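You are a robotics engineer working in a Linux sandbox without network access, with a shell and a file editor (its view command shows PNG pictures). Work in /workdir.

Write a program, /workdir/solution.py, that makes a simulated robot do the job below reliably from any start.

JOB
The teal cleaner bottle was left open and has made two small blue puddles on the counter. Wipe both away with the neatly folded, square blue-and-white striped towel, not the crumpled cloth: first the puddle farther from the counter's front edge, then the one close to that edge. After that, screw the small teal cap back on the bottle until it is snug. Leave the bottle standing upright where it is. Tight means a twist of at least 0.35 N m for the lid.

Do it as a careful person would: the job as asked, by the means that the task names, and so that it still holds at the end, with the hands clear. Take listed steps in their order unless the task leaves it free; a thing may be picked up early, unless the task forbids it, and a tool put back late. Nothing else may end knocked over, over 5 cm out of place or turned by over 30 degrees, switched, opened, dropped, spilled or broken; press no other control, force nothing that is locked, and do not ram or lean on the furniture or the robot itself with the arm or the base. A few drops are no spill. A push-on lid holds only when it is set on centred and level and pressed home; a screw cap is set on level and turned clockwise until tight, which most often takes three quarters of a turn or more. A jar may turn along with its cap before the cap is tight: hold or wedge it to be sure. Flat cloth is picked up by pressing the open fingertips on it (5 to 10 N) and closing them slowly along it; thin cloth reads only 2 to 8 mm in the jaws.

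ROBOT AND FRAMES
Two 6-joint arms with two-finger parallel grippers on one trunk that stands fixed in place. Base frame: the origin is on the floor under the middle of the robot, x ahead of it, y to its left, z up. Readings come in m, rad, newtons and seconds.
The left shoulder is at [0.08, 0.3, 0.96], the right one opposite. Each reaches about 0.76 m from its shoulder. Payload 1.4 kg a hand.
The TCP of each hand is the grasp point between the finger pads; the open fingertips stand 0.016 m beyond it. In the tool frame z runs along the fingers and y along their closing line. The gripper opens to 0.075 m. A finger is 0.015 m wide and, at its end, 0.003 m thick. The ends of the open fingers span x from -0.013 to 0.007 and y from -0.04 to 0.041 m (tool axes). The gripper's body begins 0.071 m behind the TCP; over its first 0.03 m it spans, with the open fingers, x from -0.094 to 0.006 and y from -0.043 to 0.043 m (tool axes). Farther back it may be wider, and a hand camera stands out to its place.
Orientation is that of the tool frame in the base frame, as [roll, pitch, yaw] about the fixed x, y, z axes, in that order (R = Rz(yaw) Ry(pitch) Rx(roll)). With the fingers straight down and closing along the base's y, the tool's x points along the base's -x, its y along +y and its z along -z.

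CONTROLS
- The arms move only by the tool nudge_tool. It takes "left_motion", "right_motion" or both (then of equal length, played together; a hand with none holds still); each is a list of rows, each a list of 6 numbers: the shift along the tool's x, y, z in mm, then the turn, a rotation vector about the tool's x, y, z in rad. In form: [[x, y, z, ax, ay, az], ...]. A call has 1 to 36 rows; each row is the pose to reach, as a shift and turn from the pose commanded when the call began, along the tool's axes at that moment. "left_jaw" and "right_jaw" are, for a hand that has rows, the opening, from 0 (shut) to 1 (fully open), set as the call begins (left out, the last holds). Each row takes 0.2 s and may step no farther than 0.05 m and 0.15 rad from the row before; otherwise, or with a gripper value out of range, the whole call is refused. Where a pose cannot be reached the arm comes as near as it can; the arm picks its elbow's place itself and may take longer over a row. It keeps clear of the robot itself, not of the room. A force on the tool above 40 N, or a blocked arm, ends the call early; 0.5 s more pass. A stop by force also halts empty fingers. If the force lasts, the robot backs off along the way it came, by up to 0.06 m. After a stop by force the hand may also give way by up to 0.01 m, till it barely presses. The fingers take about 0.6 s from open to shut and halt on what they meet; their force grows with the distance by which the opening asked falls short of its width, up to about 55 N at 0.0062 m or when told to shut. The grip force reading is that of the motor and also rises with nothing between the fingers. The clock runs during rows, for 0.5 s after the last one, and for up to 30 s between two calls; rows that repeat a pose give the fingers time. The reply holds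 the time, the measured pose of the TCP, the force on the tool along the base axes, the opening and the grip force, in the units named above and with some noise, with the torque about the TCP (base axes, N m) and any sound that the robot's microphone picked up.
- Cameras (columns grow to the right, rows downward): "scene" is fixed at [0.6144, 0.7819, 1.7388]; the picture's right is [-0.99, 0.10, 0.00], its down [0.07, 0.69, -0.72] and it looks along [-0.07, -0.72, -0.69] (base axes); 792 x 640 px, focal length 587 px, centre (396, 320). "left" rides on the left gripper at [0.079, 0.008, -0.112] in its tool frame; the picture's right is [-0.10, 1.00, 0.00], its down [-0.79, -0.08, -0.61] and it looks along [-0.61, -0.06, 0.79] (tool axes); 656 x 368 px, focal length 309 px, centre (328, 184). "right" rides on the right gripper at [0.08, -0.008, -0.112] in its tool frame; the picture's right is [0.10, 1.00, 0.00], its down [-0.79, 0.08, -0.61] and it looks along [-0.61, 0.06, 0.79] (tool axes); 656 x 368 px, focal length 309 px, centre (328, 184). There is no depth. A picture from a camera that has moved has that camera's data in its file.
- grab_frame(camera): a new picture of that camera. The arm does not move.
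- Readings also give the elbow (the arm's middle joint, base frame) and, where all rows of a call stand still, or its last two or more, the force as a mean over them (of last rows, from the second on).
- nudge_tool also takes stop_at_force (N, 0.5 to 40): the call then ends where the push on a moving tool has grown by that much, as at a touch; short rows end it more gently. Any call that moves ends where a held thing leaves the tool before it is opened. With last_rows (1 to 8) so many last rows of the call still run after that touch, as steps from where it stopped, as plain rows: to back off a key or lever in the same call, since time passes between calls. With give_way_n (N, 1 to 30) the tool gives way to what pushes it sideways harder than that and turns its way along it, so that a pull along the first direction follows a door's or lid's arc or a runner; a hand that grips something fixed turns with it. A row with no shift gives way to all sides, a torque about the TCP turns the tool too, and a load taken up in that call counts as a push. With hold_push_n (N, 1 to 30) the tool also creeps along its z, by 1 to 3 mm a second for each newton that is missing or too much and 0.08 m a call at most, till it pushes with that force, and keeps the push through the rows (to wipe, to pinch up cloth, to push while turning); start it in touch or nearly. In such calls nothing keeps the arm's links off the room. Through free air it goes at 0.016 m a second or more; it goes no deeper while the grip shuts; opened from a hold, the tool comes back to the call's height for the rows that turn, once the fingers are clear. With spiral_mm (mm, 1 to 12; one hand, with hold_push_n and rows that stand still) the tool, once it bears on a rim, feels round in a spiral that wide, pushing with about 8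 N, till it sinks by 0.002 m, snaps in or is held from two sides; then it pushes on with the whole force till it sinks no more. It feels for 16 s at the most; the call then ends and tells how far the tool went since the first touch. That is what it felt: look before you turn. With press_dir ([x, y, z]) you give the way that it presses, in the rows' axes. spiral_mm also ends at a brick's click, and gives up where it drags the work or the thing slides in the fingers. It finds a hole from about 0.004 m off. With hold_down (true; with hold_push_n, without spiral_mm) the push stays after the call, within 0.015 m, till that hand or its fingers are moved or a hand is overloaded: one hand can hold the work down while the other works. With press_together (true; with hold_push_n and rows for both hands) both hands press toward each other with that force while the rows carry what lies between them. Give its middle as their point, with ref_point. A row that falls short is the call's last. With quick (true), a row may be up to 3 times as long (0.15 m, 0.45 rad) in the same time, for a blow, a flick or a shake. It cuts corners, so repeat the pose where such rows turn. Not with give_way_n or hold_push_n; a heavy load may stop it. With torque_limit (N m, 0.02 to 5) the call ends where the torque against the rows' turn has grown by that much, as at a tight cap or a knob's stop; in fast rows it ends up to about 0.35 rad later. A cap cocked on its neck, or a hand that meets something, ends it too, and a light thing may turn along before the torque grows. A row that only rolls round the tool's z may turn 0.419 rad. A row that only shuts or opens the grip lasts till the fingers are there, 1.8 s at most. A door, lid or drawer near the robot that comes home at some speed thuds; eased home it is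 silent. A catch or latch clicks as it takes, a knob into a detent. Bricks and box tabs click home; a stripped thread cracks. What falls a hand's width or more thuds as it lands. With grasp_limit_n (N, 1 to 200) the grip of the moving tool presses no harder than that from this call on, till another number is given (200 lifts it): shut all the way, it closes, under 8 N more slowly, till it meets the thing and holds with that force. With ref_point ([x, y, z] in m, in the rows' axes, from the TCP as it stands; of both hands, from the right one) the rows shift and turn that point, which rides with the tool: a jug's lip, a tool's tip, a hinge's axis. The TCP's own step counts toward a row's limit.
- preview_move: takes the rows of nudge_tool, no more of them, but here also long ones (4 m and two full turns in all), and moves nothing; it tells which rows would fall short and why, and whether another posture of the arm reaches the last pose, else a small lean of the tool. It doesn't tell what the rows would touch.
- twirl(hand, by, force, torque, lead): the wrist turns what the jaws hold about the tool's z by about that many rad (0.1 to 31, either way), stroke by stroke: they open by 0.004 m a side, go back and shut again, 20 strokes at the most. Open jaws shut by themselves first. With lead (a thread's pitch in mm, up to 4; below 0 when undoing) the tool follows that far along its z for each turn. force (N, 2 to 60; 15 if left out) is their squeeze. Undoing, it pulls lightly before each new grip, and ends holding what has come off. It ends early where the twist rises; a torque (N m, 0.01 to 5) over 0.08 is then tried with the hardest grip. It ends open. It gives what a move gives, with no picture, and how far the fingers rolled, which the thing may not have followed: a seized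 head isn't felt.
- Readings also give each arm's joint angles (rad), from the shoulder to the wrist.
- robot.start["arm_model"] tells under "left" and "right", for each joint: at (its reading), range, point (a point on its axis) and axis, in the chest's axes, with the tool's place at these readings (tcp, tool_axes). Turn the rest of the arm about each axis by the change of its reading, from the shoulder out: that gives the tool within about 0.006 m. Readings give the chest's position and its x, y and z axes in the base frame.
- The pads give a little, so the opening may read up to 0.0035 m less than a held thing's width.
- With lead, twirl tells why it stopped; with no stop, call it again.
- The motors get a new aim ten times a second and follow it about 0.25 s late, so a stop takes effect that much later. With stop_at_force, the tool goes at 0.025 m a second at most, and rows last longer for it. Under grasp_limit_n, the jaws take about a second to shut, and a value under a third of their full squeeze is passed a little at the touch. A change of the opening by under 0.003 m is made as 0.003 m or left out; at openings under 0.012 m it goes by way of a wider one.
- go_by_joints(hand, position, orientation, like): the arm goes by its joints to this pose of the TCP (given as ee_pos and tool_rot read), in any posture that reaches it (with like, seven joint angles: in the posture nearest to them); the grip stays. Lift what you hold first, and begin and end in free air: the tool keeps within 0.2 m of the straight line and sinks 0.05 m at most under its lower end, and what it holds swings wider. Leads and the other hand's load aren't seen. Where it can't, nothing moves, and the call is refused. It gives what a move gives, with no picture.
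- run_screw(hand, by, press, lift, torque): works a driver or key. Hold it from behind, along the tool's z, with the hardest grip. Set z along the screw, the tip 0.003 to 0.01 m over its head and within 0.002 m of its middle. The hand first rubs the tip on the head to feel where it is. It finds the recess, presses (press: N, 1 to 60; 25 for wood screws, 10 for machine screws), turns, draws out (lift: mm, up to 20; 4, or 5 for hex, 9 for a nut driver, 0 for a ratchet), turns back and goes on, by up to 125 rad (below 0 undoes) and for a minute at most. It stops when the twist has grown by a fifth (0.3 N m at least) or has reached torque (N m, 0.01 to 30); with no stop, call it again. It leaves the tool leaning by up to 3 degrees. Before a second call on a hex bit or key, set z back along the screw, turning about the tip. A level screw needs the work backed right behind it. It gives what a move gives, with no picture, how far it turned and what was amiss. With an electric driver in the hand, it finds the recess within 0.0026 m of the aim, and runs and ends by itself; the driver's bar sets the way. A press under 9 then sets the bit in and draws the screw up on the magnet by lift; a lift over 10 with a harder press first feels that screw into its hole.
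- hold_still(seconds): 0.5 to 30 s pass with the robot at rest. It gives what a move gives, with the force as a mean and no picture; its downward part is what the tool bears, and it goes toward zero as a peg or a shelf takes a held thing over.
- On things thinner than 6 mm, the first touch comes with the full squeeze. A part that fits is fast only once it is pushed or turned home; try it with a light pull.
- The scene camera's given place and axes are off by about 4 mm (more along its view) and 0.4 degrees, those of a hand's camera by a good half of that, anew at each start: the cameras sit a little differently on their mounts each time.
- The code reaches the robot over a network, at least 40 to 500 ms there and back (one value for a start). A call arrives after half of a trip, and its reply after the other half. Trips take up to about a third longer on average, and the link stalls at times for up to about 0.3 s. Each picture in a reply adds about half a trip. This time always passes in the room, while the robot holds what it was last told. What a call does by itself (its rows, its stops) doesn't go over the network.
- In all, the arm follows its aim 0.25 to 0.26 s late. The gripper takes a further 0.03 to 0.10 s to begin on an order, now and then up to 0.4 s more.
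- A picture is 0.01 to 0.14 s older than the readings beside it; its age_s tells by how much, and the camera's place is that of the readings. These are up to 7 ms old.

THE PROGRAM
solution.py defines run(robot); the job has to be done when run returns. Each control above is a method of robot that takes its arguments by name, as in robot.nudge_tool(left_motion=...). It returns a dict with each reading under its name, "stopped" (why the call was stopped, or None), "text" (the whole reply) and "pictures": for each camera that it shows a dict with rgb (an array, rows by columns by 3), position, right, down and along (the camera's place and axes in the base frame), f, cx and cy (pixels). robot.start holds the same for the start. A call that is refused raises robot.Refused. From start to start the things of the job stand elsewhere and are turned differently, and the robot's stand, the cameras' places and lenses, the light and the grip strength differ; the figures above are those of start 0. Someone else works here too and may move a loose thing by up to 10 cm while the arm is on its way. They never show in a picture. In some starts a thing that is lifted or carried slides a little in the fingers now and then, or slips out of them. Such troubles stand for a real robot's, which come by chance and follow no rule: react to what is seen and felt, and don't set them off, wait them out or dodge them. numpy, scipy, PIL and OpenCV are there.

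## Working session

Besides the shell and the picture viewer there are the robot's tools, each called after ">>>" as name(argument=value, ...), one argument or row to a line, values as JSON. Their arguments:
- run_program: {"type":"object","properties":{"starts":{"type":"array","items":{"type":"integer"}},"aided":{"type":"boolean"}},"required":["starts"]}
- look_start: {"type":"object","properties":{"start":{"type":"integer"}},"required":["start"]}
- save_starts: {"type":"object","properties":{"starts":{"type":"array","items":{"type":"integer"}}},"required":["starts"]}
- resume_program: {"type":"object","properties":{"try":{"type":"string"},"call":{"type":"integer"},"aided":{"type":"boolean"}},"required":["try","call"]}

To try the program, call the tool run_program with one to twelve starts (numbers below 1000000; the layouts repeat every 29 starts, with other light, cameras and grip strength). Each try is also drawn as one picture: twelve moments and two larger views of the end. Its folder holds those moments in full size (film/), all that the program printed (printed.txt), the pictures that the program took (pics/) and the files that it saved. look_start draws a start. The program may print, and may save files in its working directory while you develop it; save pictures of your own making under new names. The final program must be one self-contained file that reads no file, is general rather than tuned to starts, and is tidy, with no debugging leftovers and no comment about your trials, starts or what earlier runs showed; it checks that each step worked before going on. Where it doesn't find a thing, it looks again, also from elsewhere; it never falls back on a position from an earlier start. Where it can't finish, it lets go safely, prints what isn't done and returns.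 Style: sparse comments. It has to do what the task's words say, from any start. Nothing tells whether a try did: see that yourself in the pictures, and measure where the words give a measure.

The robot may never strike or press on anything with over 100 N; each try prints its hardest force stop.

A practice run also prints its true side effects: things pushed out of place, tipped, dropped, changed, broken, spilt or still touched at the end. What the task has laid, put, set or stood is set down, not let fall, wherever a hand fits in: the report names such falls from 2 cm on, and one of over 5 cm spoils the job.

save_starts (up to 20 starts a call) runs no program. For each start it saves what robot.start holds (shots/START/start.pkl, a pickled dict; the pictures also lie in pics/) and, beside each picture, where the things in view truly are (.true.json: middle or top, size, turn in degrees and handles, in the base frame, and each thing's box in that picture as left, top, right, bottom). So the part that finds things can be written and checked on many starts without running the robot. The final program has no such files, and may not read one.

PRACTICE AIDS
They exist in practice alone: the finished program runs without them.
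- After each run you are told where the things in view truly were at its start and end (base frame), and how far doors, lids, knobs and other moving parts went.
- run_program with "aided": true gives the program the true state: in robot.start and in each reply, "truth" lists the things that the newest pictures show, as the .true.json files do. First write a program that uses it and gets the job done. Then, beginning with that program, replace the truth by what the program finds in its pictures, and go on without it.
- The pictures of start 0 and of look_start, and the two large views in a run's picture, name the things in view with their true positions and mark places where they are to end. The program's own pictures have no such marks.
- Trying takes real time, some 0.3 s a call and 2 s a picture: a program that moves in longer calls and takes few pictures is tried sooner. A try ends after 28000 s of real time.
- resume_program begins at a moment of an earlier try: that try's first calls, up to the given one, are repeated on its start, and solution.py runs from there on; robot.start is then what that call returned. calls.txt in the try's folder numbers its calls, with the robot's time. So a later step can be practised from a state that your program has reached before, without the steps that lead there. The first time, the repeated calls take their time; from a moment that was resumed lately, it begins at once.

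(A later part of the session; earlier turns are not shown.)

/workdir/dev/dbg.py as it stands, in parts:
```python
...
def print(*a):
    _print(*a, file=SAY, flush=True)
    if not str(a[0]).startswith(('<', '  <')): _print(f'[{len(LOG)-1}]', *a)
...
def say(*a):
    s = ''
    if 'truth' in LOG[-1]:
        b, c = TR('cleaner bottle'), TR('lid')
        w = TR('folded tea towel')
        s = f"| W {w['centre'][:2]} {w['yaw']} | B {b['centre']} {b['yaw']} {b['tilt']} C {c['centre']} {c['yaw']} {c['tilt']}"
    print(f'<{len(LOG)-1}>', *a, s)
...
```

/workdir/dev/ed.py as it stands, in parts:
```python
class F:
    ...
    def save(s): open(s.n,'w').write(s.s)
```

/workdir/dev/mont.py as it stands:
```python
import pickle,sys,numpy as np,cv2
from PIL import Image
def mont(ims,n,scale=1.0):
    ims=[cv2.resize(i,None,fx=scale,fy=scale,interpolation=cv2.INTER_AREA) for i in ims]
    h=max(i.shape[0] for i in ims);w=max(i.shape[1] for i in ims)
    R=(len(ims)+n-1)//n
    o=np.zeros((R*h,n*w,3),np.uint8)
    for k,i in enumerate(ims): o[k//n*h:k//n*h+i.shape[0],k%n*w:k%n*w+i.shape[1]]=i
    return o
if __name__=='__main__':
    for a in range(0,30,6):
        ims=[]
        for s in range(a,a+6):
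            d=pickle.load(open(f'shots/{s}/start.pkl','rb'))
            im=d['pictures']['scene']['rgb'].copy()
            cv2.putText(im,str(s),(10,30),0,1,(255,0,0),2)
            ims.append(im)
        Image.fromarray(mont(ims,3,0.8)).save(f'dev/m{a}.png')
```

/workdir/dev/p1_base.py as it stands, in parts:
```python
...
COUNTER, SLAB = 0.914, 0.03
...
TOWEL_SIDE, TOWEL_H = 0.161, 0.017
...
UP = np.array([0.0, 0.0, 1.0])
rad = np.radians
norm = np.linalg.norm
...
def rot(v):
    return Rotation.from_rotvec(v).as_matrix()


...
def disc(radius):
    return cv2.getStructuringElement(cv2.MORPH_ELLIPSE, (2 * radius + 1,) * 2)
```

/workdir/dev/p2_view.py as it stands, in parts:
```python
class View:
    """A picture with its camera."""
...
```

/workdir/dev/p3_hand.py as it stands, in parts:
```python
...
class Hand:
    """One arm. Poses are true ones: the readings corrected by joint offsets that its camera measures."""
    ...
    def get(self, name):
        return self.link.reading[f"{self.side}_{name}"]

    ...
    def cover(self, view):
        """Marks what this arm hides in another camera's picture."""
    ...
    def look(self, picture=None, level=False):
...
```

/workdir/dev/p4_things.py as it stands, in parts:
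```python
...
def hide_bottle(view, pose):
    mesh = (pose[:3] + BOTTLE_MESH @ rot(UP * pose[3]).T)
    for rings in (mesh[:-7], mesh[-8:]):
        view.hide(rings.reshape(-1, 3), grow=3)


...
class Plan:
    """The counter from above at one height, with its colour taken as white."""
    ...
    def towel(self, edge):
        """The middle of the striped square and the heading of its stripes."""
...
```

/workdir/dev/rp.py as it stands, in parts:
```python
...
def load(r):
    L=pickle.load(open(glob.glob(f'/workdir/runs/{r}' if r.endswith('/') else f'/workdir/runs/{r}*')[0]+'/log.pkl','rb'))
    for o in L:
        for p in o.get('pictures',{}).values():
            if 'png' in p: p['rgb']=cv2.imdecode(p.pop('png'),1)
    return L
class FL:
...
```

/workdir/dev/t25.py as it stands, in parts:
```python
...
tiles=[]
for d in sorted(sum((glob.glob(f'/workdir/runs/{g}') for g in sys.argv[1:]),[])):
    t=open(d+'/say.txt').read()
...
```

>>> run_program(
  starts=[3267,128,3049,100],
  aided=true,
)

```text
start 3267: the program ran to its end; ended at 264 s after 161 calls; force stops 0; side effects: none; picture: runs/046_start3267/film.png
truly, at the start (base frame, m): folded tea towel middle [0.68, 0.3, 0.922], turned -90.0 degrees; cleaner bottle middle [0.55, -0.199, 1.038], turned -82.0 degrees; lid middle [0.55, -0.08, 0.926], turned -90.0 degrees; utensil drawer middle [0.688, 0.228, 0.727], slid to 0.0 (shut 0.0, open 0.42); towel drawer middle [0.687, -0.44, 0.725], slid to 0.0 (shut 0.0, open 0.42); dish cloth middle [0.702, 0.532, 0.927], its own corners [[0.622, 0.569, 0.915], [0.635, 0.51, 0.916], [0.769, 0.43, 0.915], [0.778, 0.639, 0.915]], 53% lying open; mug middle [0.805, -0.38, 0.961], turned -120.0 degrees
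truly, at the end (base frame, m): folded tea towel middle [0.679, 0.288, 0.922], turned -95.0 degrees; cleaner bottle middle [0.55, -0.199, 1.038], turned -82.0 degrees; lid middle [0.55, -0.08, 0.926], turned -90.0 degrees
truly, parts that move: utensil drawer slides from 0 (shut) to 420 (open) mm: 0 at the start, 0 to 0 on the way, 0 at the end; towel drawer slides from 0 (shut) to 420 (open) mm: 0 at the start, 0 to 0 on the way, 0 at the end

start 128: the program ran to its end; ended at 245 s after 161 calls; force stops 0; side effects: none; picture: runs/046_start128/film.png
truly, at the start (base frame, m): folded tea towel middle [0.68, 0.3, 0.922], turned -90.0 degrees; cleaner bottle middle [0.627, -0.282, 1.038], turned 148.0 degrees; lid middle [0.55, -0.08, 0.926], turned -90.0 degrees; utensil drawer middle [0.688, 0.228, 0.727], slid to 0.0 (shut 0.0, open 0.42); towel drawer middle [0.687, -0.44, 0.725], slid to 0.0 (shut 0.0, open 0.42); dish cloth middle [0.702, 0.532, 0.927], its own corners [[0.622, 0.569, 0.915], [0.635, 0.51, 0.916], [0.769, 0.43, 0.915], [0.778, 0.639, 0.915]], 53% lying open
truly, at the end (base frame, m): folded tea towel middle [0.679, 0.274, 0.922], turned -105.0 degrees; cleaner bottle middle [0.627, -0.282, 1.038], turned 148.0 degrees; lid middle [0.55, -0.08, 0.926], turned -90.0 degrees
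truly, parts that move: utensil drawer slides from 0 (shut) to 420 (open) mm: 0 at the start, 0 to 0 on the way, 0 at the end; towel drawer slides from 0 (shut) to 420 (open) mm: 0 at the start, 0 to 0 on the way, 0 at the end

start 3049: the program ran to its end; ended at 214 s after 161 calls; force stops 0; side effects: none; picture: runs/046_start3049/film.png
truly, at the start (base frame, m): folded tea towel middle [0.53, 0.25, 0.922], turned -90.0 degrees; cleaner bottle middle [0.617, -0.27, 1.038], turned 69.0 degrees; dish cloth middle [0.552, 0.482, 0.927], its own corners [[0.472, 0.519, 0.915], [0.485, 0.46, 0.916], [0.619, 0.38, 0.915], [0.628, 0.589, 0.915]], 53% lying open; lid middle [0.4, -0.13, 0.926], turned -90.0 degrees; utensil drawer middle [0.538, 0.178, 0.727], slid to 0.0 (shut 0.0, open 0.42); towel drawer middle [0.537, -0.49, 0.725], slid to 0.0 (shut 0.0, open 0.42)
truly, at the end (base frame, m): folded tea towel middle [0.534, 0.227, 0.922], turned -95.0 degrees; cleaner bottle middle [0.617, -0.27, 1.038], turned 69.0 degrees; lid middle [0.4, -0.13, 0.926], turned -90.0 degrees; dish cloth middle [0.552, 0.482, 0.927], its own corners [[0.472, 0.519, 0.915], [0.485, 0.46, 0.916], [0.619, 0.38, 0.915], [0.628, 0.589, 0.915]], 53% lying open; mug middle [0.655, -0.43, 0.961], turned -120.0 degrees
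truly, parts that move: utensil drawer slides from 0 (shut) to 420 (open) mm: 0 at the start, 0 to 0 on the way, 0 at the end; towel drawer slides from 0 (shut) to 420 (open) mm: 0 at the start, 0 to 0 on the way, 0 at the end

start 100: the program ran to its end; ended at 251 s after 161 calls; force stops 0; side effects: none; picture: runs/046_start100/film.png
truly, at the start (base frame, m): folded tea towel middle [0.73, 0.35, 0.922], turned -90.0 degrees; cleaner bottle middle [0.66, -0.236, 1.038], turned -20.0 degrees; lid middle [0.6, -0.03, 0.926], turned -90.0 degrees; utensil drawer middle [0.738, 0.278, 0.727], slid to 0.0 (shut 0.0, open 0.42); towel drawer middle [0.737, -0.39, 0.725], slid to 0.0 (shut 0.0, open 0.42)
truly, at the end (base frame, m): folded tea towel middle [0.723, 0.334, 0.922], turned -99.0 degrees; cleaner bottle middle [0.66, -0.236, 1.038], turned -20.0 degrees; lid middle [0.6, -0.03, 0.926], turned -90.0 degrees
truly, parts that move: utensil drawer slides from 0 (shut) to 420 (open) mm: 0 at the start, 0 to 0 on the way, 0 at the end; towel drawer slides from 0 (shut) to 420 (open) mm: 0 at the start, 0 to 0 on the way, 0 at the end
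```

```bash
cd /workdir/dev; for r in 3267 128 3049 100; do echo == $r; grep -E "> (start|half|end of|home|hold)" ../runs/046_start$r/say.txt | sed -E "s/\| B.*//; s/'//g; s/skip: //; s/step: //; s/press: //; s/jaw: //; s/ +/ /g" | awk '/hold/{printf "\n%s %s ", $3,$4; next} /start/{match($0,/\{.*\}/); printf "%s ", substr($0,RSTART,RLENGTH)} {sub(/.*tip-towel/,""); sub(/\| W \[[^]]*\]/,"yaw"); printf "%s;", $0}'; echo; done
```

```text
== 3267

0.01 50 {1, 0.016, 6.5, 0.075}  [-21. -11.] z 15.8 yaw -90.0 ; [-24. -24.] z 14.8 yaw -87.0 ; [-23. -43.] z 13.1 yaw -79.0 ; [-26. -18.] z 15.3 yaw -103.0 ;
0.01 50 {3, 0.045, 6.5, 0.075}  [-24. -9.] z 16.8 yaw -103.0 ; [-26. -21.] z 20.7 yaw -98.0 ; [-28. -44.] z 13.9 yaw -79.0 ; [-25. -27.] z 15.2 yaw -90.0 ;
0.01 50 {1, 0.006, 6.5, 0.075}  [-21. -11.] z 17.0 yaw -90.0 ; [-27. -27.] z 15.0 yaw -86.0 ; [-25. -42.] z 13.4 yaw -80.0 ; [-25. -20.] z 14.7 yaw -100.0 ;
0.01 50 {1, 0.016, 4.0, 0.075}  [-22. -12.] z 17.5 yaw -99.0 ; [-28. -38.] z 14.5 yaw -87.0 ; [-19. -73.] z 14.4 yaw -63.0 ; [-29. -23.] z 16.0 yaw -96.0 ;
0.01 50 {1, 0.016, 10, 0.075}  [-23. -10.] z 15.8 yaw -96.0 ; [-27. -24.] z 14.1 yaw -92.0 ; [-25. -38.] z 11.8 yaw -84.0 ; [-24. -21.] z 13.7 yaw -99.0 ;
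0.01 50 {1, 0.016, 6.5, 0.05}  [-25. -10.] z 16.9 yaw -99.0 ; [-26. -24.] z 14.9 yaw -92.0 ; [-19. -46.] z 14.9 yaw -82.0 ; [-25. -3.] z 15.7 yaw -103.0 ;
0.01 50 {1, 0.016, 6.5, 0.03}  [-23. -6.] z 16.9 yaw -103.0 ; [-23. -18.] z 14.8 yaw -93.0 ; [-12. -34.] z 15.3 yaw -79.0 ; [-17. -7.] z 15.7 yaw -95.0 ;
== 128

0.02 49 {1, 0.016, 6.5, 0.075}  [-18. -27.] z 15.6 yaw -90.0 ; [-21. -40.] z 16.1 yaw -87.0 ; [-23. -53.] z 14.5 yaw -79.0 ; [-25. -28.] z 15.6 yaw -101.0 ;
0.02 49 {3, 0.045, 6.5, 0.075}  [-19. -27.] z 15.7 yaw -101.0 ; [-26. -42.] z 14.6 yaw -94.0 ; [ -25. -101.] z 16.0 yaw -86.0 ; [-35. -76.] z 15.1 yaw -100.0 ;
0.03 49 {1, 0.006, 6.5, 0.075}  [-28. -25.] z 15.9 yaw -100.0 ; [-31. -38.] z 14.5 yaw -95.0 ; [-31. -49.] z 14.8 yaw -84.0 ; [-29. -34.] z 15.0 yaw -97.0 ;
0.02 49 {1, 0.016, 4.0, 0.075}  [-17. -26.] z 16.3 yaw -97.0 ; [-25. -43.] z 15.6 yaw -91.0 ; [-27. -76.] z 16.1 yaw -78.0 ; [-36. -33.] z 16.4 yaw -102.0 ;
0.03 49 {1, 0.016, 10, 0.075}  [-30. -23.] z 14.8 yaw -102.0 ; [-34. -36.] z 13.7 yaw -98.0 ; [-33. -46.] z 12.5 yaw -90.0 ; [-31. -33.] z 13.5 yaw -101.0 ;
0.02 49 {1, 0.016, 6.5, 0.05}  [-19. -28.] z 15.8 yaw -101.0 ; [-22. -43.] z 16.2 yaw -97.0 ; [-23. -67.] z 15.3 yaw -89.0 ; [-29. -24.] z 15.5 yaw -102.0 ;
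0.02 49 {1, 0.016, 6.5, 0.03}  [-16. -29.] z 15.8 yaw -102.0 ; [-17. -34.] z 16.1 yaw -99.0 ; [-13. -47.] z 16.3 yaw -90.0 ; [-15. -8.] z 16.0 yaw -106.0 ;
== 3049

0 56 {1, 0.016, 6.5, 0.075}  [ 4. -10.] z 17.1 yaw -90.0 ; [ -3. -20.] z 17.0 yaw -93.0 ; [ -7. -25.] z 17.5 yaw -93.0 ; [-4. 13.] z 17.0 yaw -96.0 ;
0 56 {3, 0.045, 6.5, 0.075}  [ 0. -13.] z 17.2 yaw -95.0 ; [ -8. -21.] z 16.9 yaw -97.0 ; [-10. -32.] z 17.3 yaw -94.0 ; [-8. 8.] z 17.0 yaw -94.0 ;
0 56 {1, 0.006, 6.5, 0.075}  [ 2. -7.] z 17.3 yaw -94.0 ; [ -3. -14.] z 17.0 yaw -95.0 ; [ -7. -20.] z 17.4 yaw -95.0 ; [-4. 11.] z 16.9 yaw -94.0 ;
0 56 {1, 0.016, 4.0, 0.075}  [ 3. -10.] z 18.1 yaw -94.0 ; [ -6. -20.] z 18.0 yaw -97.0 ; [ -7. -33.] z 18.3 yaw -92.0 ; [-4. 17.] z 17.7 yaw -94.0 ;
0 56 {1, 0.016, 10, 0.075}  [ 1. -6.] z 16.0 yaw -94.0 ; [ -5. -13.] z 15.9 yaw -94.0 ; [ -9. -20.] z 15.9 yaw -95.0 ; [-6. 10.] z 15.8 yaw -95.0 ;
0 56 {1, 0.016, 6.5, 0.05}  [ 2. -6.] z 17.2 yaw -94.0 ; [ -3. -12.] z 17.0 yaw -95.0 ; [ -6. -24.] z 17.5 yaw -93.0 ; [-3. 15.] z 16.7 yaw -94.0 ;
0 56 {1, 0.016, 6.5, 0.03}  [ 2. -8.] z 17.0 yaw -94.0 ; [ -4. -18.] z 17.1 yaw -96.0 ; [ -7. -27.] z 17.6 yaw -95.0 ; [-4. 8.] z 16.9 yaw -95.0 ;
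== 100

0.06 47 {1, 0.016, 6.5, 0.075}  [-50. -23.] z 16.5 yaw -90.0 ; [-53. -37.] z 15.9 yaw -87.0 ; [-51. -55.] z 14.7 yaw -76.0 ; [-54. -26.] z 15.5 yaw -101.0 ;
0.06 47 {3, 0.045, 6.5, 0.075}  [-49. -8.] z 17.3 yaw -101.0 ; [-53. -25.] z 16.1 yaw -94.0 ; [-51. -46.] z 15.1 yaw -82.0 ; [-49. -30.] z 15.3 yaw -93.0 ;
0.06 47 {1, 0.006, 6.5, 0.075}  [-51. -19.] z 16.5 yaw -92.0 ; [-53. -34.] z 16.5 yaw -89.0 ; [-51. -48.] z 15.0 yaw -82.0 ; [-50. -26.] z 15.3 yaw -100.0 ;
0.06 47 {1, 0.016, 4.0, 0.075}  [-50. -15.] z 17.6 yaw -100.0 ; [-52. -36.] z 16.2 yaw -91.0 ; [-47. -66.] z 16.2 yaw -66.0 ; [-52. -27.] z 16.8 yaw -97.0 ;
0.06 47 {1, 0.016, 10, 0.075}  [-53. -16.] z 14.5 yaw -97.0 ; [-54. -31.] z 14.4 yaw -92.0 ; [-51. -47.] z 12.9 yaw -84.0 ; [-51. -28.] z 13.4 yaw -98.0 ;
0.06 47 {1, 0.016, 6.5, 0.05}  [-51. -4.] z 16.8 yaw -98.0 ; [-51. -19.] z 16.3 yaw -90.0 ; [-44. -40.] z 16.7 yaw -78.0 ; [-48. -6.] z 16.0 yaw -97.0 ;
0.06 47 {1, 0.016, 6.5, 0.03}  [-52. -13.] z 16.7 yaw -97.0 ; [-50. -25.] z 16.2 yaw -90.0 ; [-41. -37.] z 16.8 yaw -79.0 ; [-46. -13.] z 16.4 yaw -99.0 ;
```

```bash
cd /workdir/dev; cat p2_view.py | sed -n 1,75p; python3 - <<'EOF'
import glob,re,numpy as np
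np.set_printoptions(precision=0,suppress=True,linewidth=200)
for d in sorted(glob.glob('/workdir/runs/04[124]_*')):
    t=open(d+'/say.txt').read()
    m=re.search(r'puddles \[array\(\[(.*?)\]\), array\(\[(.*?)\]\)',t)
    P=[np.array([float(x) for x in g.split(',')]) for g in m.groups()]
    out=[]
    for k in ('towel','at hover'):
        m=re.search(r'> '+k+r' \(array\(\[(.*?)\]\).*?\| W (\[.*?\])',t)
        if not m: out.append(None); continue
        w=np.array([float(x) for x in m.group(1).split(',')]);W=np.array(eval(m.group(2)))
        out.append((w-W)*1e3)
    print(d.split('/')[-1],int(d.split('start')[-1])%29,'far',(P[0]-W-[-.02,-.17])*1e3,'near',(P[1]-W-[-.15,-.07])*1e3,'towel',out[0],'hover',out[1])
EOF
```

```text
class View:
    """A picture with its camera."""

    def __init__(self, picture):
        self.rgb = picture["rgb"]
        self.img = self.rgb.astype(np.float32)
        self.f = picture["f"]
        self.centre = np.array([picture["cx"], picture["cy"]]) - 0.5
        self.pos = np.array(picture["position"], float)
        axes = np.column_stack([picture["right"], picture["down"], picture["along"]])
        self.R = Rotation.from_matrix(axes).as_matrix()
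        self.size = np.array(self.rgb.shape[1::-1])
        self.hidden = np.zeros(self.rgb.shape[:2], np.uint8)
        self.arms = []
        pixels = self.img[::4, ::4].reshape(-1, 3)
        low, high = np.percentile(pixels.min(1), [60, 90])
        white = np.median(pixels[(pixels.min(1) >= low) & (pixels.min(1) <= high)], 0) + 1
        r, g, b = (cv2.GaussianBlur(self.img, (0, 0), 0.7) * (white.mean() / white)).transpose(2, 0, 1)
        green = (g - r) / (g + r + 25)
        hue = np.clip((0.34 - np.abs(b - g) / (g + 12)) / 0.1, 0, 1)
        self.teal = (green > 0.14) & (hue > 0.5) & (b < 1.1 * g + 4)
        self.tint = (np.sqrt(np.clip((green - 0.02) / 0.16, 0, 1)) * hue).astype(np.float32)

    def project(self, points):
        d = (np.asarray(points) - self.pos) @ self.R
        return self.centre + self.f * d[..., :2] / np.maximum(d[..., 2:], 1e-3)

    def rays(self, uv):
        d = (np.asarray(uv, float) - self.centre) / self.f
        return np.concatenate([d, np.ones_like(d[..., :1])], -1) @ self.R.T

    def on_level(self, uv, z):
        d = self.rays(uv)
        return self.pos + d * (z - self.pos[2]) / np.minimum(d[..., 2:], -1e-6)

    def inside(self, uv, margin=1):
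        return np.all((uv >= margin) & (uv <= self.size - 1 - margin), -1)

    def sample(self, layer, uv):
        return map_coordinates(layer, [uv[..., 1], uv[..., 0]], order=1, mode="nearest")

    def hide(self, points, grow=0):
        hull = cv2.convexHull(np.clip(self.project(points), -5000, 5000).astype(np.int32))
        cv2.fillConvexPoly(self.hidden, hull, 1)
        if grow:
            cv2.polylines(self.hidden, [hull], True, 1, 2 * grow)


def outline(view, foot, axis, radius, height, parts, bevel=0.0):
    """Picture points and outward normals of a cylinder's outline.

    parts maps "top", "foot" and "side" to the share of each that is wanted."""
    toward = view.pos - foot
    level = toward @ axis
    flat = toward - level * axis
    u = unit(flat)
    v = np.cross(axis, u)
    tangent = np.arccos(min(0.99, radius / norm(flat)))
    points, along = [], []
    for name, h, r, far in (("top", height, radius - bevel, level > height), ("foot", 0.0, radius, level < 0)):
        if name in parts:
            a = np.linspace(-1, 1, 25) * parts[name]
            a = np.pi + a * (np.pi - tangent) if far else a * tangent
            c, s = np.cos(a)[:, None], np.sin(a)[:, None]
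            points.append(foot + h * axis + r * (c * u + s * v))
            along.append(c * v - s * u)
    if "side" in parts:
        h = np.linspace(*parts["side"], 10)[:, None] * height
        for a in (tangent, -tangent):
            points.append(foot + h * axis + radius * (np.cos(a) * u + np.sin(a) * v))
            along.append(np.tile(axis, (10, 1)))
    points, along = np.vstack(points), np.vstack(along)
    uv = view.project(points)
    normals = unit(view.project(points + 1e-4 * along) - uv) @ [[0, 1], [-1, 0]]
    middle = view.project(foot + axis * height / 2)
041_start100 13 far [  4. -21.] near [ 10. -16.] towel [ 10. -28.] hover [ 10. -28.]
041_start12 12 far [-11.  22.] near [-15.  28.] towel [-10.  20.] hover [-10.  24.]
041_start128 12 far [  5. -16.] near [  7. -17.] towel [  6. -32.] hover [  2. -20.]
041_start157 12 far [ -7. -16.] near [ -6. -18.] towel [-12. -30.] hover [-10. -18.]
041_start171 26 far [ 9. 13.] near [ 8. 15.] towel [8. 4.] hover [ 8. 16.]
041_start173 28 far [ 6. -9.] near [ 5. -8.] towel [ 2. -4.] hover [  4. -10.]
041_start217 14 far [ -3. -17.] near [ -2. -20.] towel [ -6. -32.] hover [ -4. -20.]
041_start242 10 far [-3. -1.] near [-2. -1.] towel [-4. 10.] hover [-6.  0.]
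041_start251 19 far [ 5. -9.] near [ 5. -9.] towel [  4. -22.] hover [  2. -10.]
041_start266 5 far [ -4. -16.] near [ -2. -18.] towel [ -8. -30.] hover [ -8. -20.]
041_start270 9 far [ -1. -12.] near [ -2. -11.] towel [-6.  2.] hover [-12. -10.]
041_start2902 2 far [-9.  3.] near [-11.   3.] towel [-8.  0.] hover [-12.   6.]
042_start171 26 far [ 9. 13.] near [ 8. 15.] towel [8. 4.] hover [ 8. 16.]
042_start217 14 far [ -3. -17.] near [ -2. -20.] towel [ -6. -32.] hover [ -6. -22.]
042_start251 19 far [ 5. -9.] near [ 5. -9.] towel [  4. -22.] hover [  2. -10.]
042_start270 9 far [ -1. -12.] near [ -1. -11.] towel [-6.  2.] hover [ -6. -10.]
042_start3001 14 far [ 4. -7.] near [ 4. -7.] towel [  4. -20.] hover [ 2. -6.]
042_start3016 0 far [-3. -7.] near [-3. -7.] towel [-4.  4.] hover [ -8. -10.]
042_start3031 15 far [ 0. -8.] near [ 0. -8.] towel [ -2. -20.] hover [ -4. -10.]
042_start3049 4 far [2. 1.] near [3. 1.] towel [  6. -12.] hover [2. 0.]
042_start3064 19 far [ 7. -3.] near [ 6. -3.] towel [  6. -16.] hover [4. 0.]
042_start3080 6 far [-7. -2.] near [-8. -1.] towel [ -6. -10.] hover [-8. -4.]
042_start3095 21 far [ 5. -7.] near [4. 7.] towel [  6. -20.] hover [ 4. -8.]
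042_start3110 7 far [3. 8.] near [2. 7.] towel [ 2. -4.] hover [ 0. 10.]
044_start251 19 far [ 5. -9.] near [ 5. -9.] towel [  4. -22.] hover [  2. -10.]
044_start3064 19 far [ 7. -3.] near [ 6. -3.] towel [  6. -16.] hover [4. 0.]
044_start3122 19 far [-5. -9.] near [ -6. -11.] towel [  2. -18.] hover [ 3. -8.]
044_start3151 19 far [-3.  8.] near [-4.  8.] towel [-6.  0.] hover [-6.  8.]
044_start3180 19 far [6. 7.] near [5. 7.] towel [6. 0.] hover [4. 6.]
044_start3209 19 far [-3. -4.] near [-3. -5.] towel [-2.  4.] hover [-6. -6.]
044_start3238 19 far [1. 1.] near [1. 1.] towel [2. 8.] hover [-2. -2.]
044_start3267 19 far [-6. -3.] near [-5. -4.] towel [ -8. -16.] hover None
```

```bash
cd /workdir/dev; cat > t28.py <<'EOF'
import sys,re
from rp import *
rows=[]
for r in sys.argv[1:]:
    L=load(r);t=open(glob.glob(f'/workdir/runs/{r}*')[0]+'/say.txt').read()
    row=[]
    for key in ('towel','at hover'):
        l=next(l for l in t.split('\n') if f'> {key}' in l);i=int(l[1:l.index('>')])
        while 'scene' not in L[i].get('pictures',{}): i-=1
        v=View(L[i]['pictures']['scene']);link=FL(L[0]);H=[Hand(link,s) for s in('left','right')];link.reading=L[i]
        for h in H: h.cover(v)
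        P=Plan(v,COUNTER+TOWEL_H/2);w=P.towel(0.46);print(r,key,w)
        c=np.array([(0.68-P.X[0])/P.CELL,(w[0][1]-P.Y[0])/P.CELL]).astype(int) if key=='towel' else c
        sl=np.s_[c[0]-65:c[0]+65,c[1]-65:c[1]+65]
        im=np.clip(np.dstack([P.r,P.g,P.b])*200,0,255).astype(np.uint8)
        m=np.dstack([P.cloth*255,P.seen*120,P.seen*0]).astype(np.uint8)
        for a in (im,m):
            a=cv2.resize(a[sl],None,fx=3,fy=3,interpolation=cv2.INTER_NEAREST)
            q=((w[0]+np.array([[1,1],[1,-1],[-1,-1],[-1,1]])*TOWEL_SIDE/2@rot(UP*w[1])[:2,:2].T-[P.X[0],P.Y[0]])/P.CELL-c+65.5)*3
            cv2.polylines(a,[q[:,::-1].astype(np.int32)],True,(0,255,255),1);row.append(a)
    rows.append(np.hstack(row))
Image.fromarray(np.vstack(rows)).save('v.png')
EOF
python3 t28.py 044_start251 041_start242
```

```text
Traceback (most recent call last):
  File "/workdir/dev/t28.py", line 11, in <module>
    for h in H: h.cover(v)
                ~~~~~~~^^^
  File "<string>", line 364, in cover
  File "<string>", line 298, in angles
  File "<string>", line 295, in get
KeyError: 'left_joint angles'
```

View /workdir/dev/v.png

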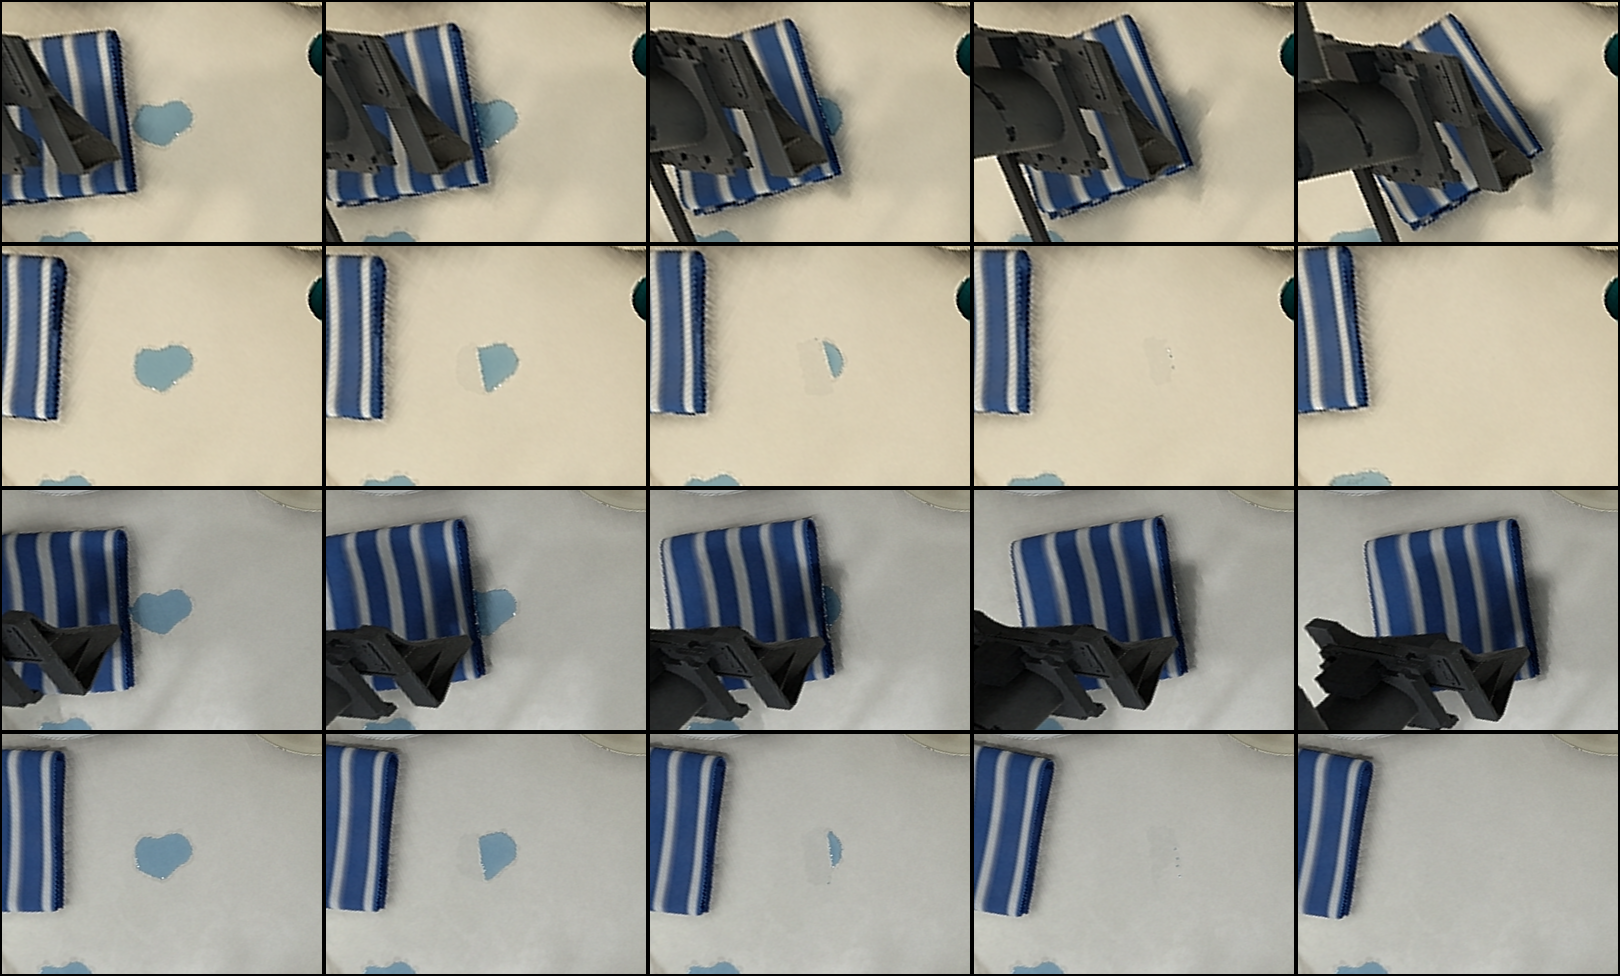

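```bash
cd /workdir/dev; sed -i "s/link.reading=L\[i\]/link.reading=next(o for o in L[i::-1] if 'left_joint angles' in o)/" t28.py; python3 t28.py 044_start251 041_start242
```

```text
044_start251 towel (array([0.684, 0.278]), np.float64(0.05235987755982985))
044_start251 at hover (array([0.682, 0.29 ]), np.float64(0.05235987755982985))
041_start242 towel (array([0.676, 0.36 ]), np.float64(-0.05235987755983018))
041_start242 at hover (array([0.672, 0.348]), np.float64(-0.05235987755983018))
```

View /workdir/dev/v.png

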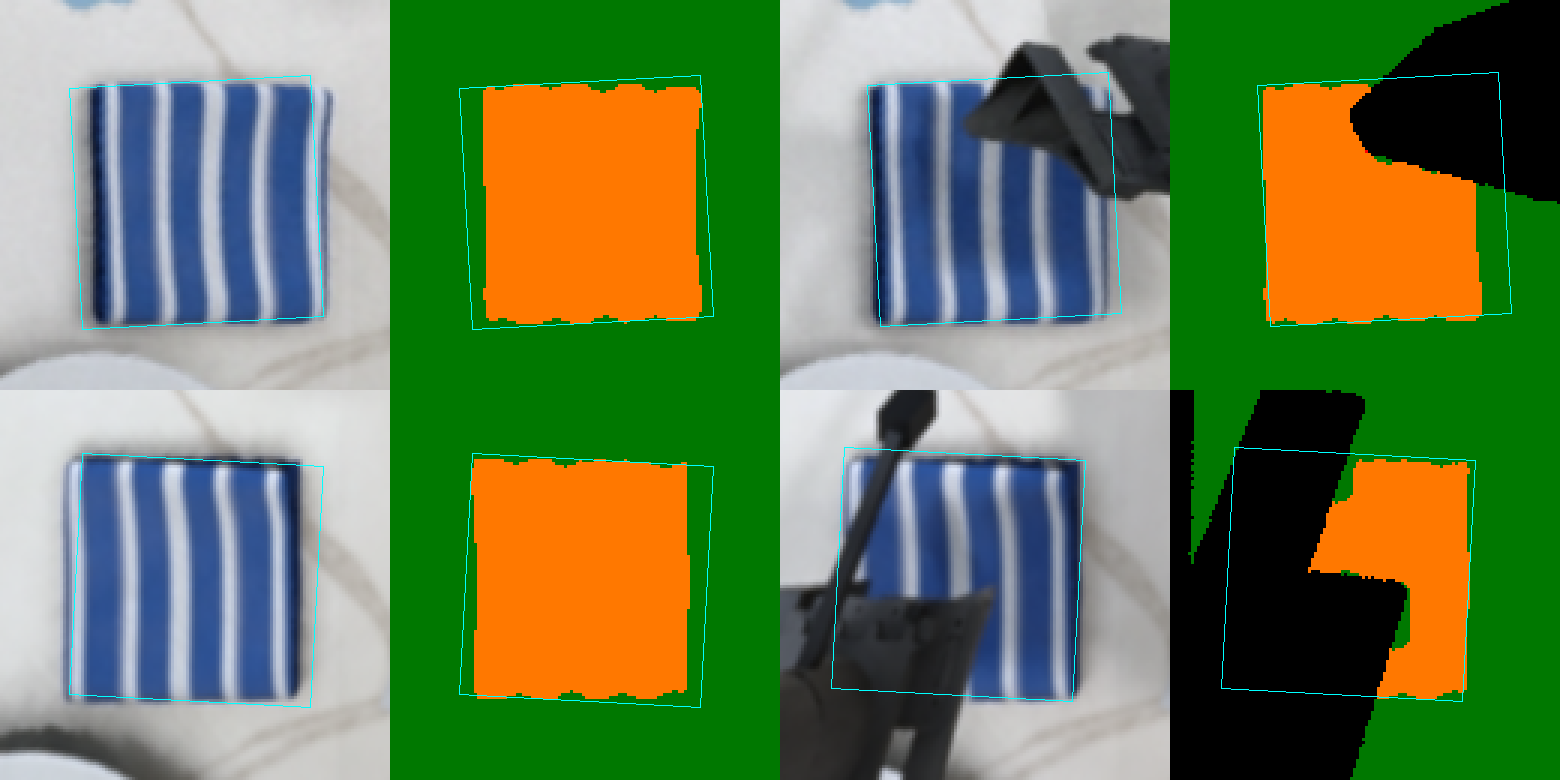

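```bash
cd /workdir/dev; cat > t29.py <<'EOF'
import sys,re
from rp import *
def streaks(self,th):
    excess=cv2.morphologyEx(self.blue,cv2.MORPH_TOPHAT,disc(4))
    teal = ((self.g > 0.9 * self.b) & (self.r < 0.62 * self.g)).astype(np.uint8)
    other=cv2.dilate(self.cloth|teal|(self.glare|~self.seen|(self.b<0.45)).astype(np.uint8),disc(5))
    return (excess>th)&(self.blue>th*0.7)&(other==0)
for d in sorted(sum((glob.glob(f'/workdir/runs/{g}') for g in sys.argv[1:]),[])):
    r=d.split('/')[-1];L=load(r+'/');t=open(d+'/say.txt').read()
    m=re.search(r'puddles \[array\(\[(.*?)\]\), array\(\[(.*?)\]\)',t)
    P=[np.array([float(x) for x in g.split(',')]) for g in m.groups()]
    off=np.array([float(x) for x in re.findall(r'> towel .*?\) \[(.*?)\]',t)[0].split()])
    out=[]
    for k,l in enumerate([l for l in t.split('\n') if '> wet' in l][:2]):
        i=int(l[1:l.index('>')])
        for cam in ('left','scene'):
            j=i
            while cam not in L[j].get('pictures',{}): j-=1
            link=FL(L[0]);H=[Hand(link,s) for s in('left','right')];link.reading=next(o for o in L[j::-1] if 'left_joint angles' in o)
            H[0].offsets=rad(off)
            if cam=='left': v=H[0].look(L[j]['pictures'][cam])
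            else:
                v=View(L[j]['pictures'][cam])
                for h in H: h.cover(v)
            p=Plan(v);near=(norm(p.points[...,:2]-P[k],axis=-1)<0.1)&(p.points[...,0]>P[1][0]-0.06)&(abs(p.points[...,0]-P[k][0])<0.05)
            out.append('%s%d %3d/%3d/%3d (%.1f)'%(cam[0],k,*[streaks(p,th)[near].sum() for th in(.03,.045,.06)],p.seen[near].mean()))
    print('%-15s'%r,' | '.join(out))
EOF
python3 t29.py '041_*' '042_*' '044_*'
```

```text
041_start100    l0  38/ 21/ 10 (0.9) | s0  26/  9/  0 (1.0) | l1   0/  0/  0 (1.0) | s1   0/  0/  0 (1.0)
041_start12     l0  57/ 15/  5 (0.9) | s0   0/  0/  0 (1.0) | l1   0/  0/  0 (1.0) | s1   0/  0/  0 (1.0)
041_start128    l0  35/ 19/  5 (0.9) | s0  34/ 23/ 12 (1.0) | l1   0/  0/  0 (1.0) | s1   0/  0/  0 (1.0)
041_start157    l0   0/  0/  0 (0.9) | s0   0/  0/  0 (1.0) | l1   0/  0/  0 (1.0) | s1   0/  0/  0 (1.0)
041_start171    l0 117/106/104 (0.9) | s0   0/  0/  0 (1.0) | l1   0/  0/  0 (1.0) | s1   0/  0/  0 (1.0)
041_start173    l0 124/117/106 (0.9) | s0  87/ 81/ 73 (1.0) | l1   0/  0/  0 (1.0) | s1   0/  0/  0 (1.0)
041_start217    l0   0/  0/  0 (0.9) | s0   0/  0/  0 (1.0) | l1   0/  0/  0 (1.0) | s1   0/  0/  0 (1.0)
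041_start242    l0 108/100/ 93 (0.9) | s0  82/ 73/ 61 (0.7) | l1   0/  0/  0 (1.0) | s1   0/  0/  0 (0.9)
041_start251    l0   0/  0/  0 (0.9) | s0   0/  0/  0 (1.0) | l1   0/  0/  0 (1.0) | s1   0/  0/  0 (1.0)
041_start266    l0   0/  0/  0 (0.9) | s0   0/  0/  0 (1.0) | l1   0/  0/  0 (1.0) | s1   0/  0/  0 (1.0)
041_start270    l0 131/121/109 (0.9) | s0 112/100/ 86 (0.7) | l1   0/  0/  0 (1.0) | s1   0/  0/  0 (0.9)
041_start2902   l0 112/104/ 95 (0.9) | s0  48/ 43/ 41 (1.0) | l1   0/  0/  0 (1.0) | s1   0/  0/  0 (1.0)
042_start171    l0 126/124/118 (0.9) | s0   0/  0/  0 (1.0) | l1   0/  0/  0 (1.0) | s1   0/  0/  0 (1.0)
042_start217    l0   0/  0/  0 (0.9) | s0   2/  0/  0 (1.0) | l1   0/  0/  0 (1.0) | s1   0/  0/  0 (1.0)
042_start251    l0   0/  0/  0 (0.9) | s0   0/  0/  0 (1.0) | l1   0/  0/  0 (1.0) | s1   0/  0/  0 (1.0)
042_start270    l0 134/104/ 86 (0.9) | s0 108/ 94/ 87 (0.7) | l1   0/  0/  0 (1.0) | s1   0/  0/  0 (0.9)
042_start3001   l0 109/103/ 78 (0.9) | s0   0/  0/  0 (1.0) | l1   0/  0/  0 (1.0) | s1   0/  0/  0 (1.0)
042_start3016   l0 101/ 93/ 84 (0.9) | s0  87/ 71/ 45 (1.0) | l1   0/  0/  0 (1.0) | s1   0/  0/  0 (1.0)
042_start3031   l0 139/128/112 (0.9) | s0   0/  0/  0 (1.0) | l1   0/  0/  0 (1.0) | s1   0/  0/  0 (1.0)
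042_start3049   l0 120/108/ 91 (0.9) | s0   0/  0/  0 (1.0) | l1   0/  0/  0 (1.0) | s1   0/  0/  0 (1.0)
042_start3064   l0   0/  0/  0 (0.9) | s0   0/  0/  0 (1.0) | l1   0/  0/  0 (1.0) | s1   0/  0/  0 (1.0)
042_start3080   l0  93/ 88/ 77 (0.9) | s0   0/  0/  0 (1.0) | l1   0/  0/  0 (1.0) | s1   0/  0/  0 (1.0)
042_start3095   l0 106/ 97/ 91 (0.9) | s0   0/  0/  0 (1.0) | l1   0/  0/  0 (1.0) | s1   0/  0/  0 (1.0)
042_start3110   l0 124/115/ 98 (0.9) | s0   0/  0/  0 (1.0) | l1   0/  0/  0 (1.0) | s1   0/  0/  0 (1.0)
044_start251    l0   0/  0/  0 (0.9) | s0   0/  0/  0 (1.0) | l1   0/  0/  0 (1.0) | s1   0/  0/  0 (1.0)
044_start3064   l0   0/  0/  0 (0.9) | s0   0/  0/  0 (1.0) | l1   0/  0/  0 (1.0) | s1   0/  0/  0 (1.0)
044_start3122   l0   0/  0/  0 (0.9) | s0   0/  0/  0 (1.0) | l1   0/  0/  0 (1.0) | s1   0/  0/  0 (1.0)
044_start3151   l0  78/ 72/ 68 (0.9) | s0   0/  0/  0 (1.0) | l1   0/  0/  0 (1.0) | s1   0/  0/  0 (1.0)
044_start3180   l0  98/ 89/ 75 (0.9) | s0   0/  0/  0 (1.0) | l1   0/  0/  0 (1.0) | s1   0/  0/  0 (1.0)
044_start3209   l0   0/  0/  0 (0.9) | s0   0/  0/  0 (1.0) | l1   0/  0/  0 (1.0) | s1   0/  0/  0 (1.0)
044_start3238   l0  80/ 60/ 47 (0.9) | s0 101/ 79/ 75 (1.0) | l1   0/  0/  0 (1.0) | s1   0/  0/  0 (1.0)
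044_start3267   l0  37/ 18/  3 (0.9) | s0  48/ 30/ 20 (1.0) | l1   0/  0/  0 (1.0) | s1   0/  0/  0 (1.0)
```

```bash
cd /workdir/dev; python3 - <<'EOF'
s=open('t29.py').read()
s=s.replace("near=(norm(p.points[...,:2]-P[k],axis=-1)<0.1)&(p.points[...,0]>P[1][0]-0.06)&(abs(p.points[...,0]-P[k][0])<0.05)","near=np.all(abs(p.points[...,:2]-P[k]+[0,0.045])<[0.045,0.085],-1)")
s=s.replace("            p=Plan(v);","""            b=re.search(r'\\| B (\\[.*?\\]) (\\S+)',l);hide_bottle(v,np.r_[eval(b.group(1))[:2],COUNTER,rad(float(b.group(2)))])
            p=Plan(v);""")
s=s.replace("    P=[np","    if not m or '> wet' not in t or '| B' not in t: continue\n    P=[np")
open('t29.py','w').write(s)
EOF
python3 t29.py '029_*' '030_*' '041_*' '042_*' '044_*' | grep -vE "^\S+ +(.. +0/  0/  0 \(...\)( \| )?)+$"; ls -d ../runs/029_* ../runs/030_* ../runs/04[124]_* | wc -l
```

```text
029_start2903   l0  70/ 70/ 60 (0.8) | s0   0/  0/  0 (0.9) | l1   0/  0/  0 (1.0) | s1   0/  0/  0 (0.0)
029_start2904   l0  13/  5/  0 (0.8) | s0   0/  0/  0 (1.0) | l1   0/  0/  0 (1.0) | s1   0/  0/  0 (1.0)
041_start100    l0  38/ 21/ 10 (0.9) | s0  26/  9/  0 (1.0) | l1   0/  0/  0 (1.0) | s1   0/  0/  0 (1.0)
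041_start128    l0  35/ 19/  5 (0.8) | s0  34/ 23/ 12 (1.0) | l1   0/  0/  0 (1.0) | s1   0/  0/  0 (1.0)
042_start217    l0   0/  0/  0 (0.8) | s0   2/  0/  0 (1.0) | l1   0/  0/  0 (1.0) | s1   0/  0/  0 (1.0)
044_start3267   l0  37/ 18/  3 (0.9) | s0  48/ 30/ 20 (1.0) | l1   0/  0/  0 (1.0) | s1   0/  0/  0 (1.0)
56
```

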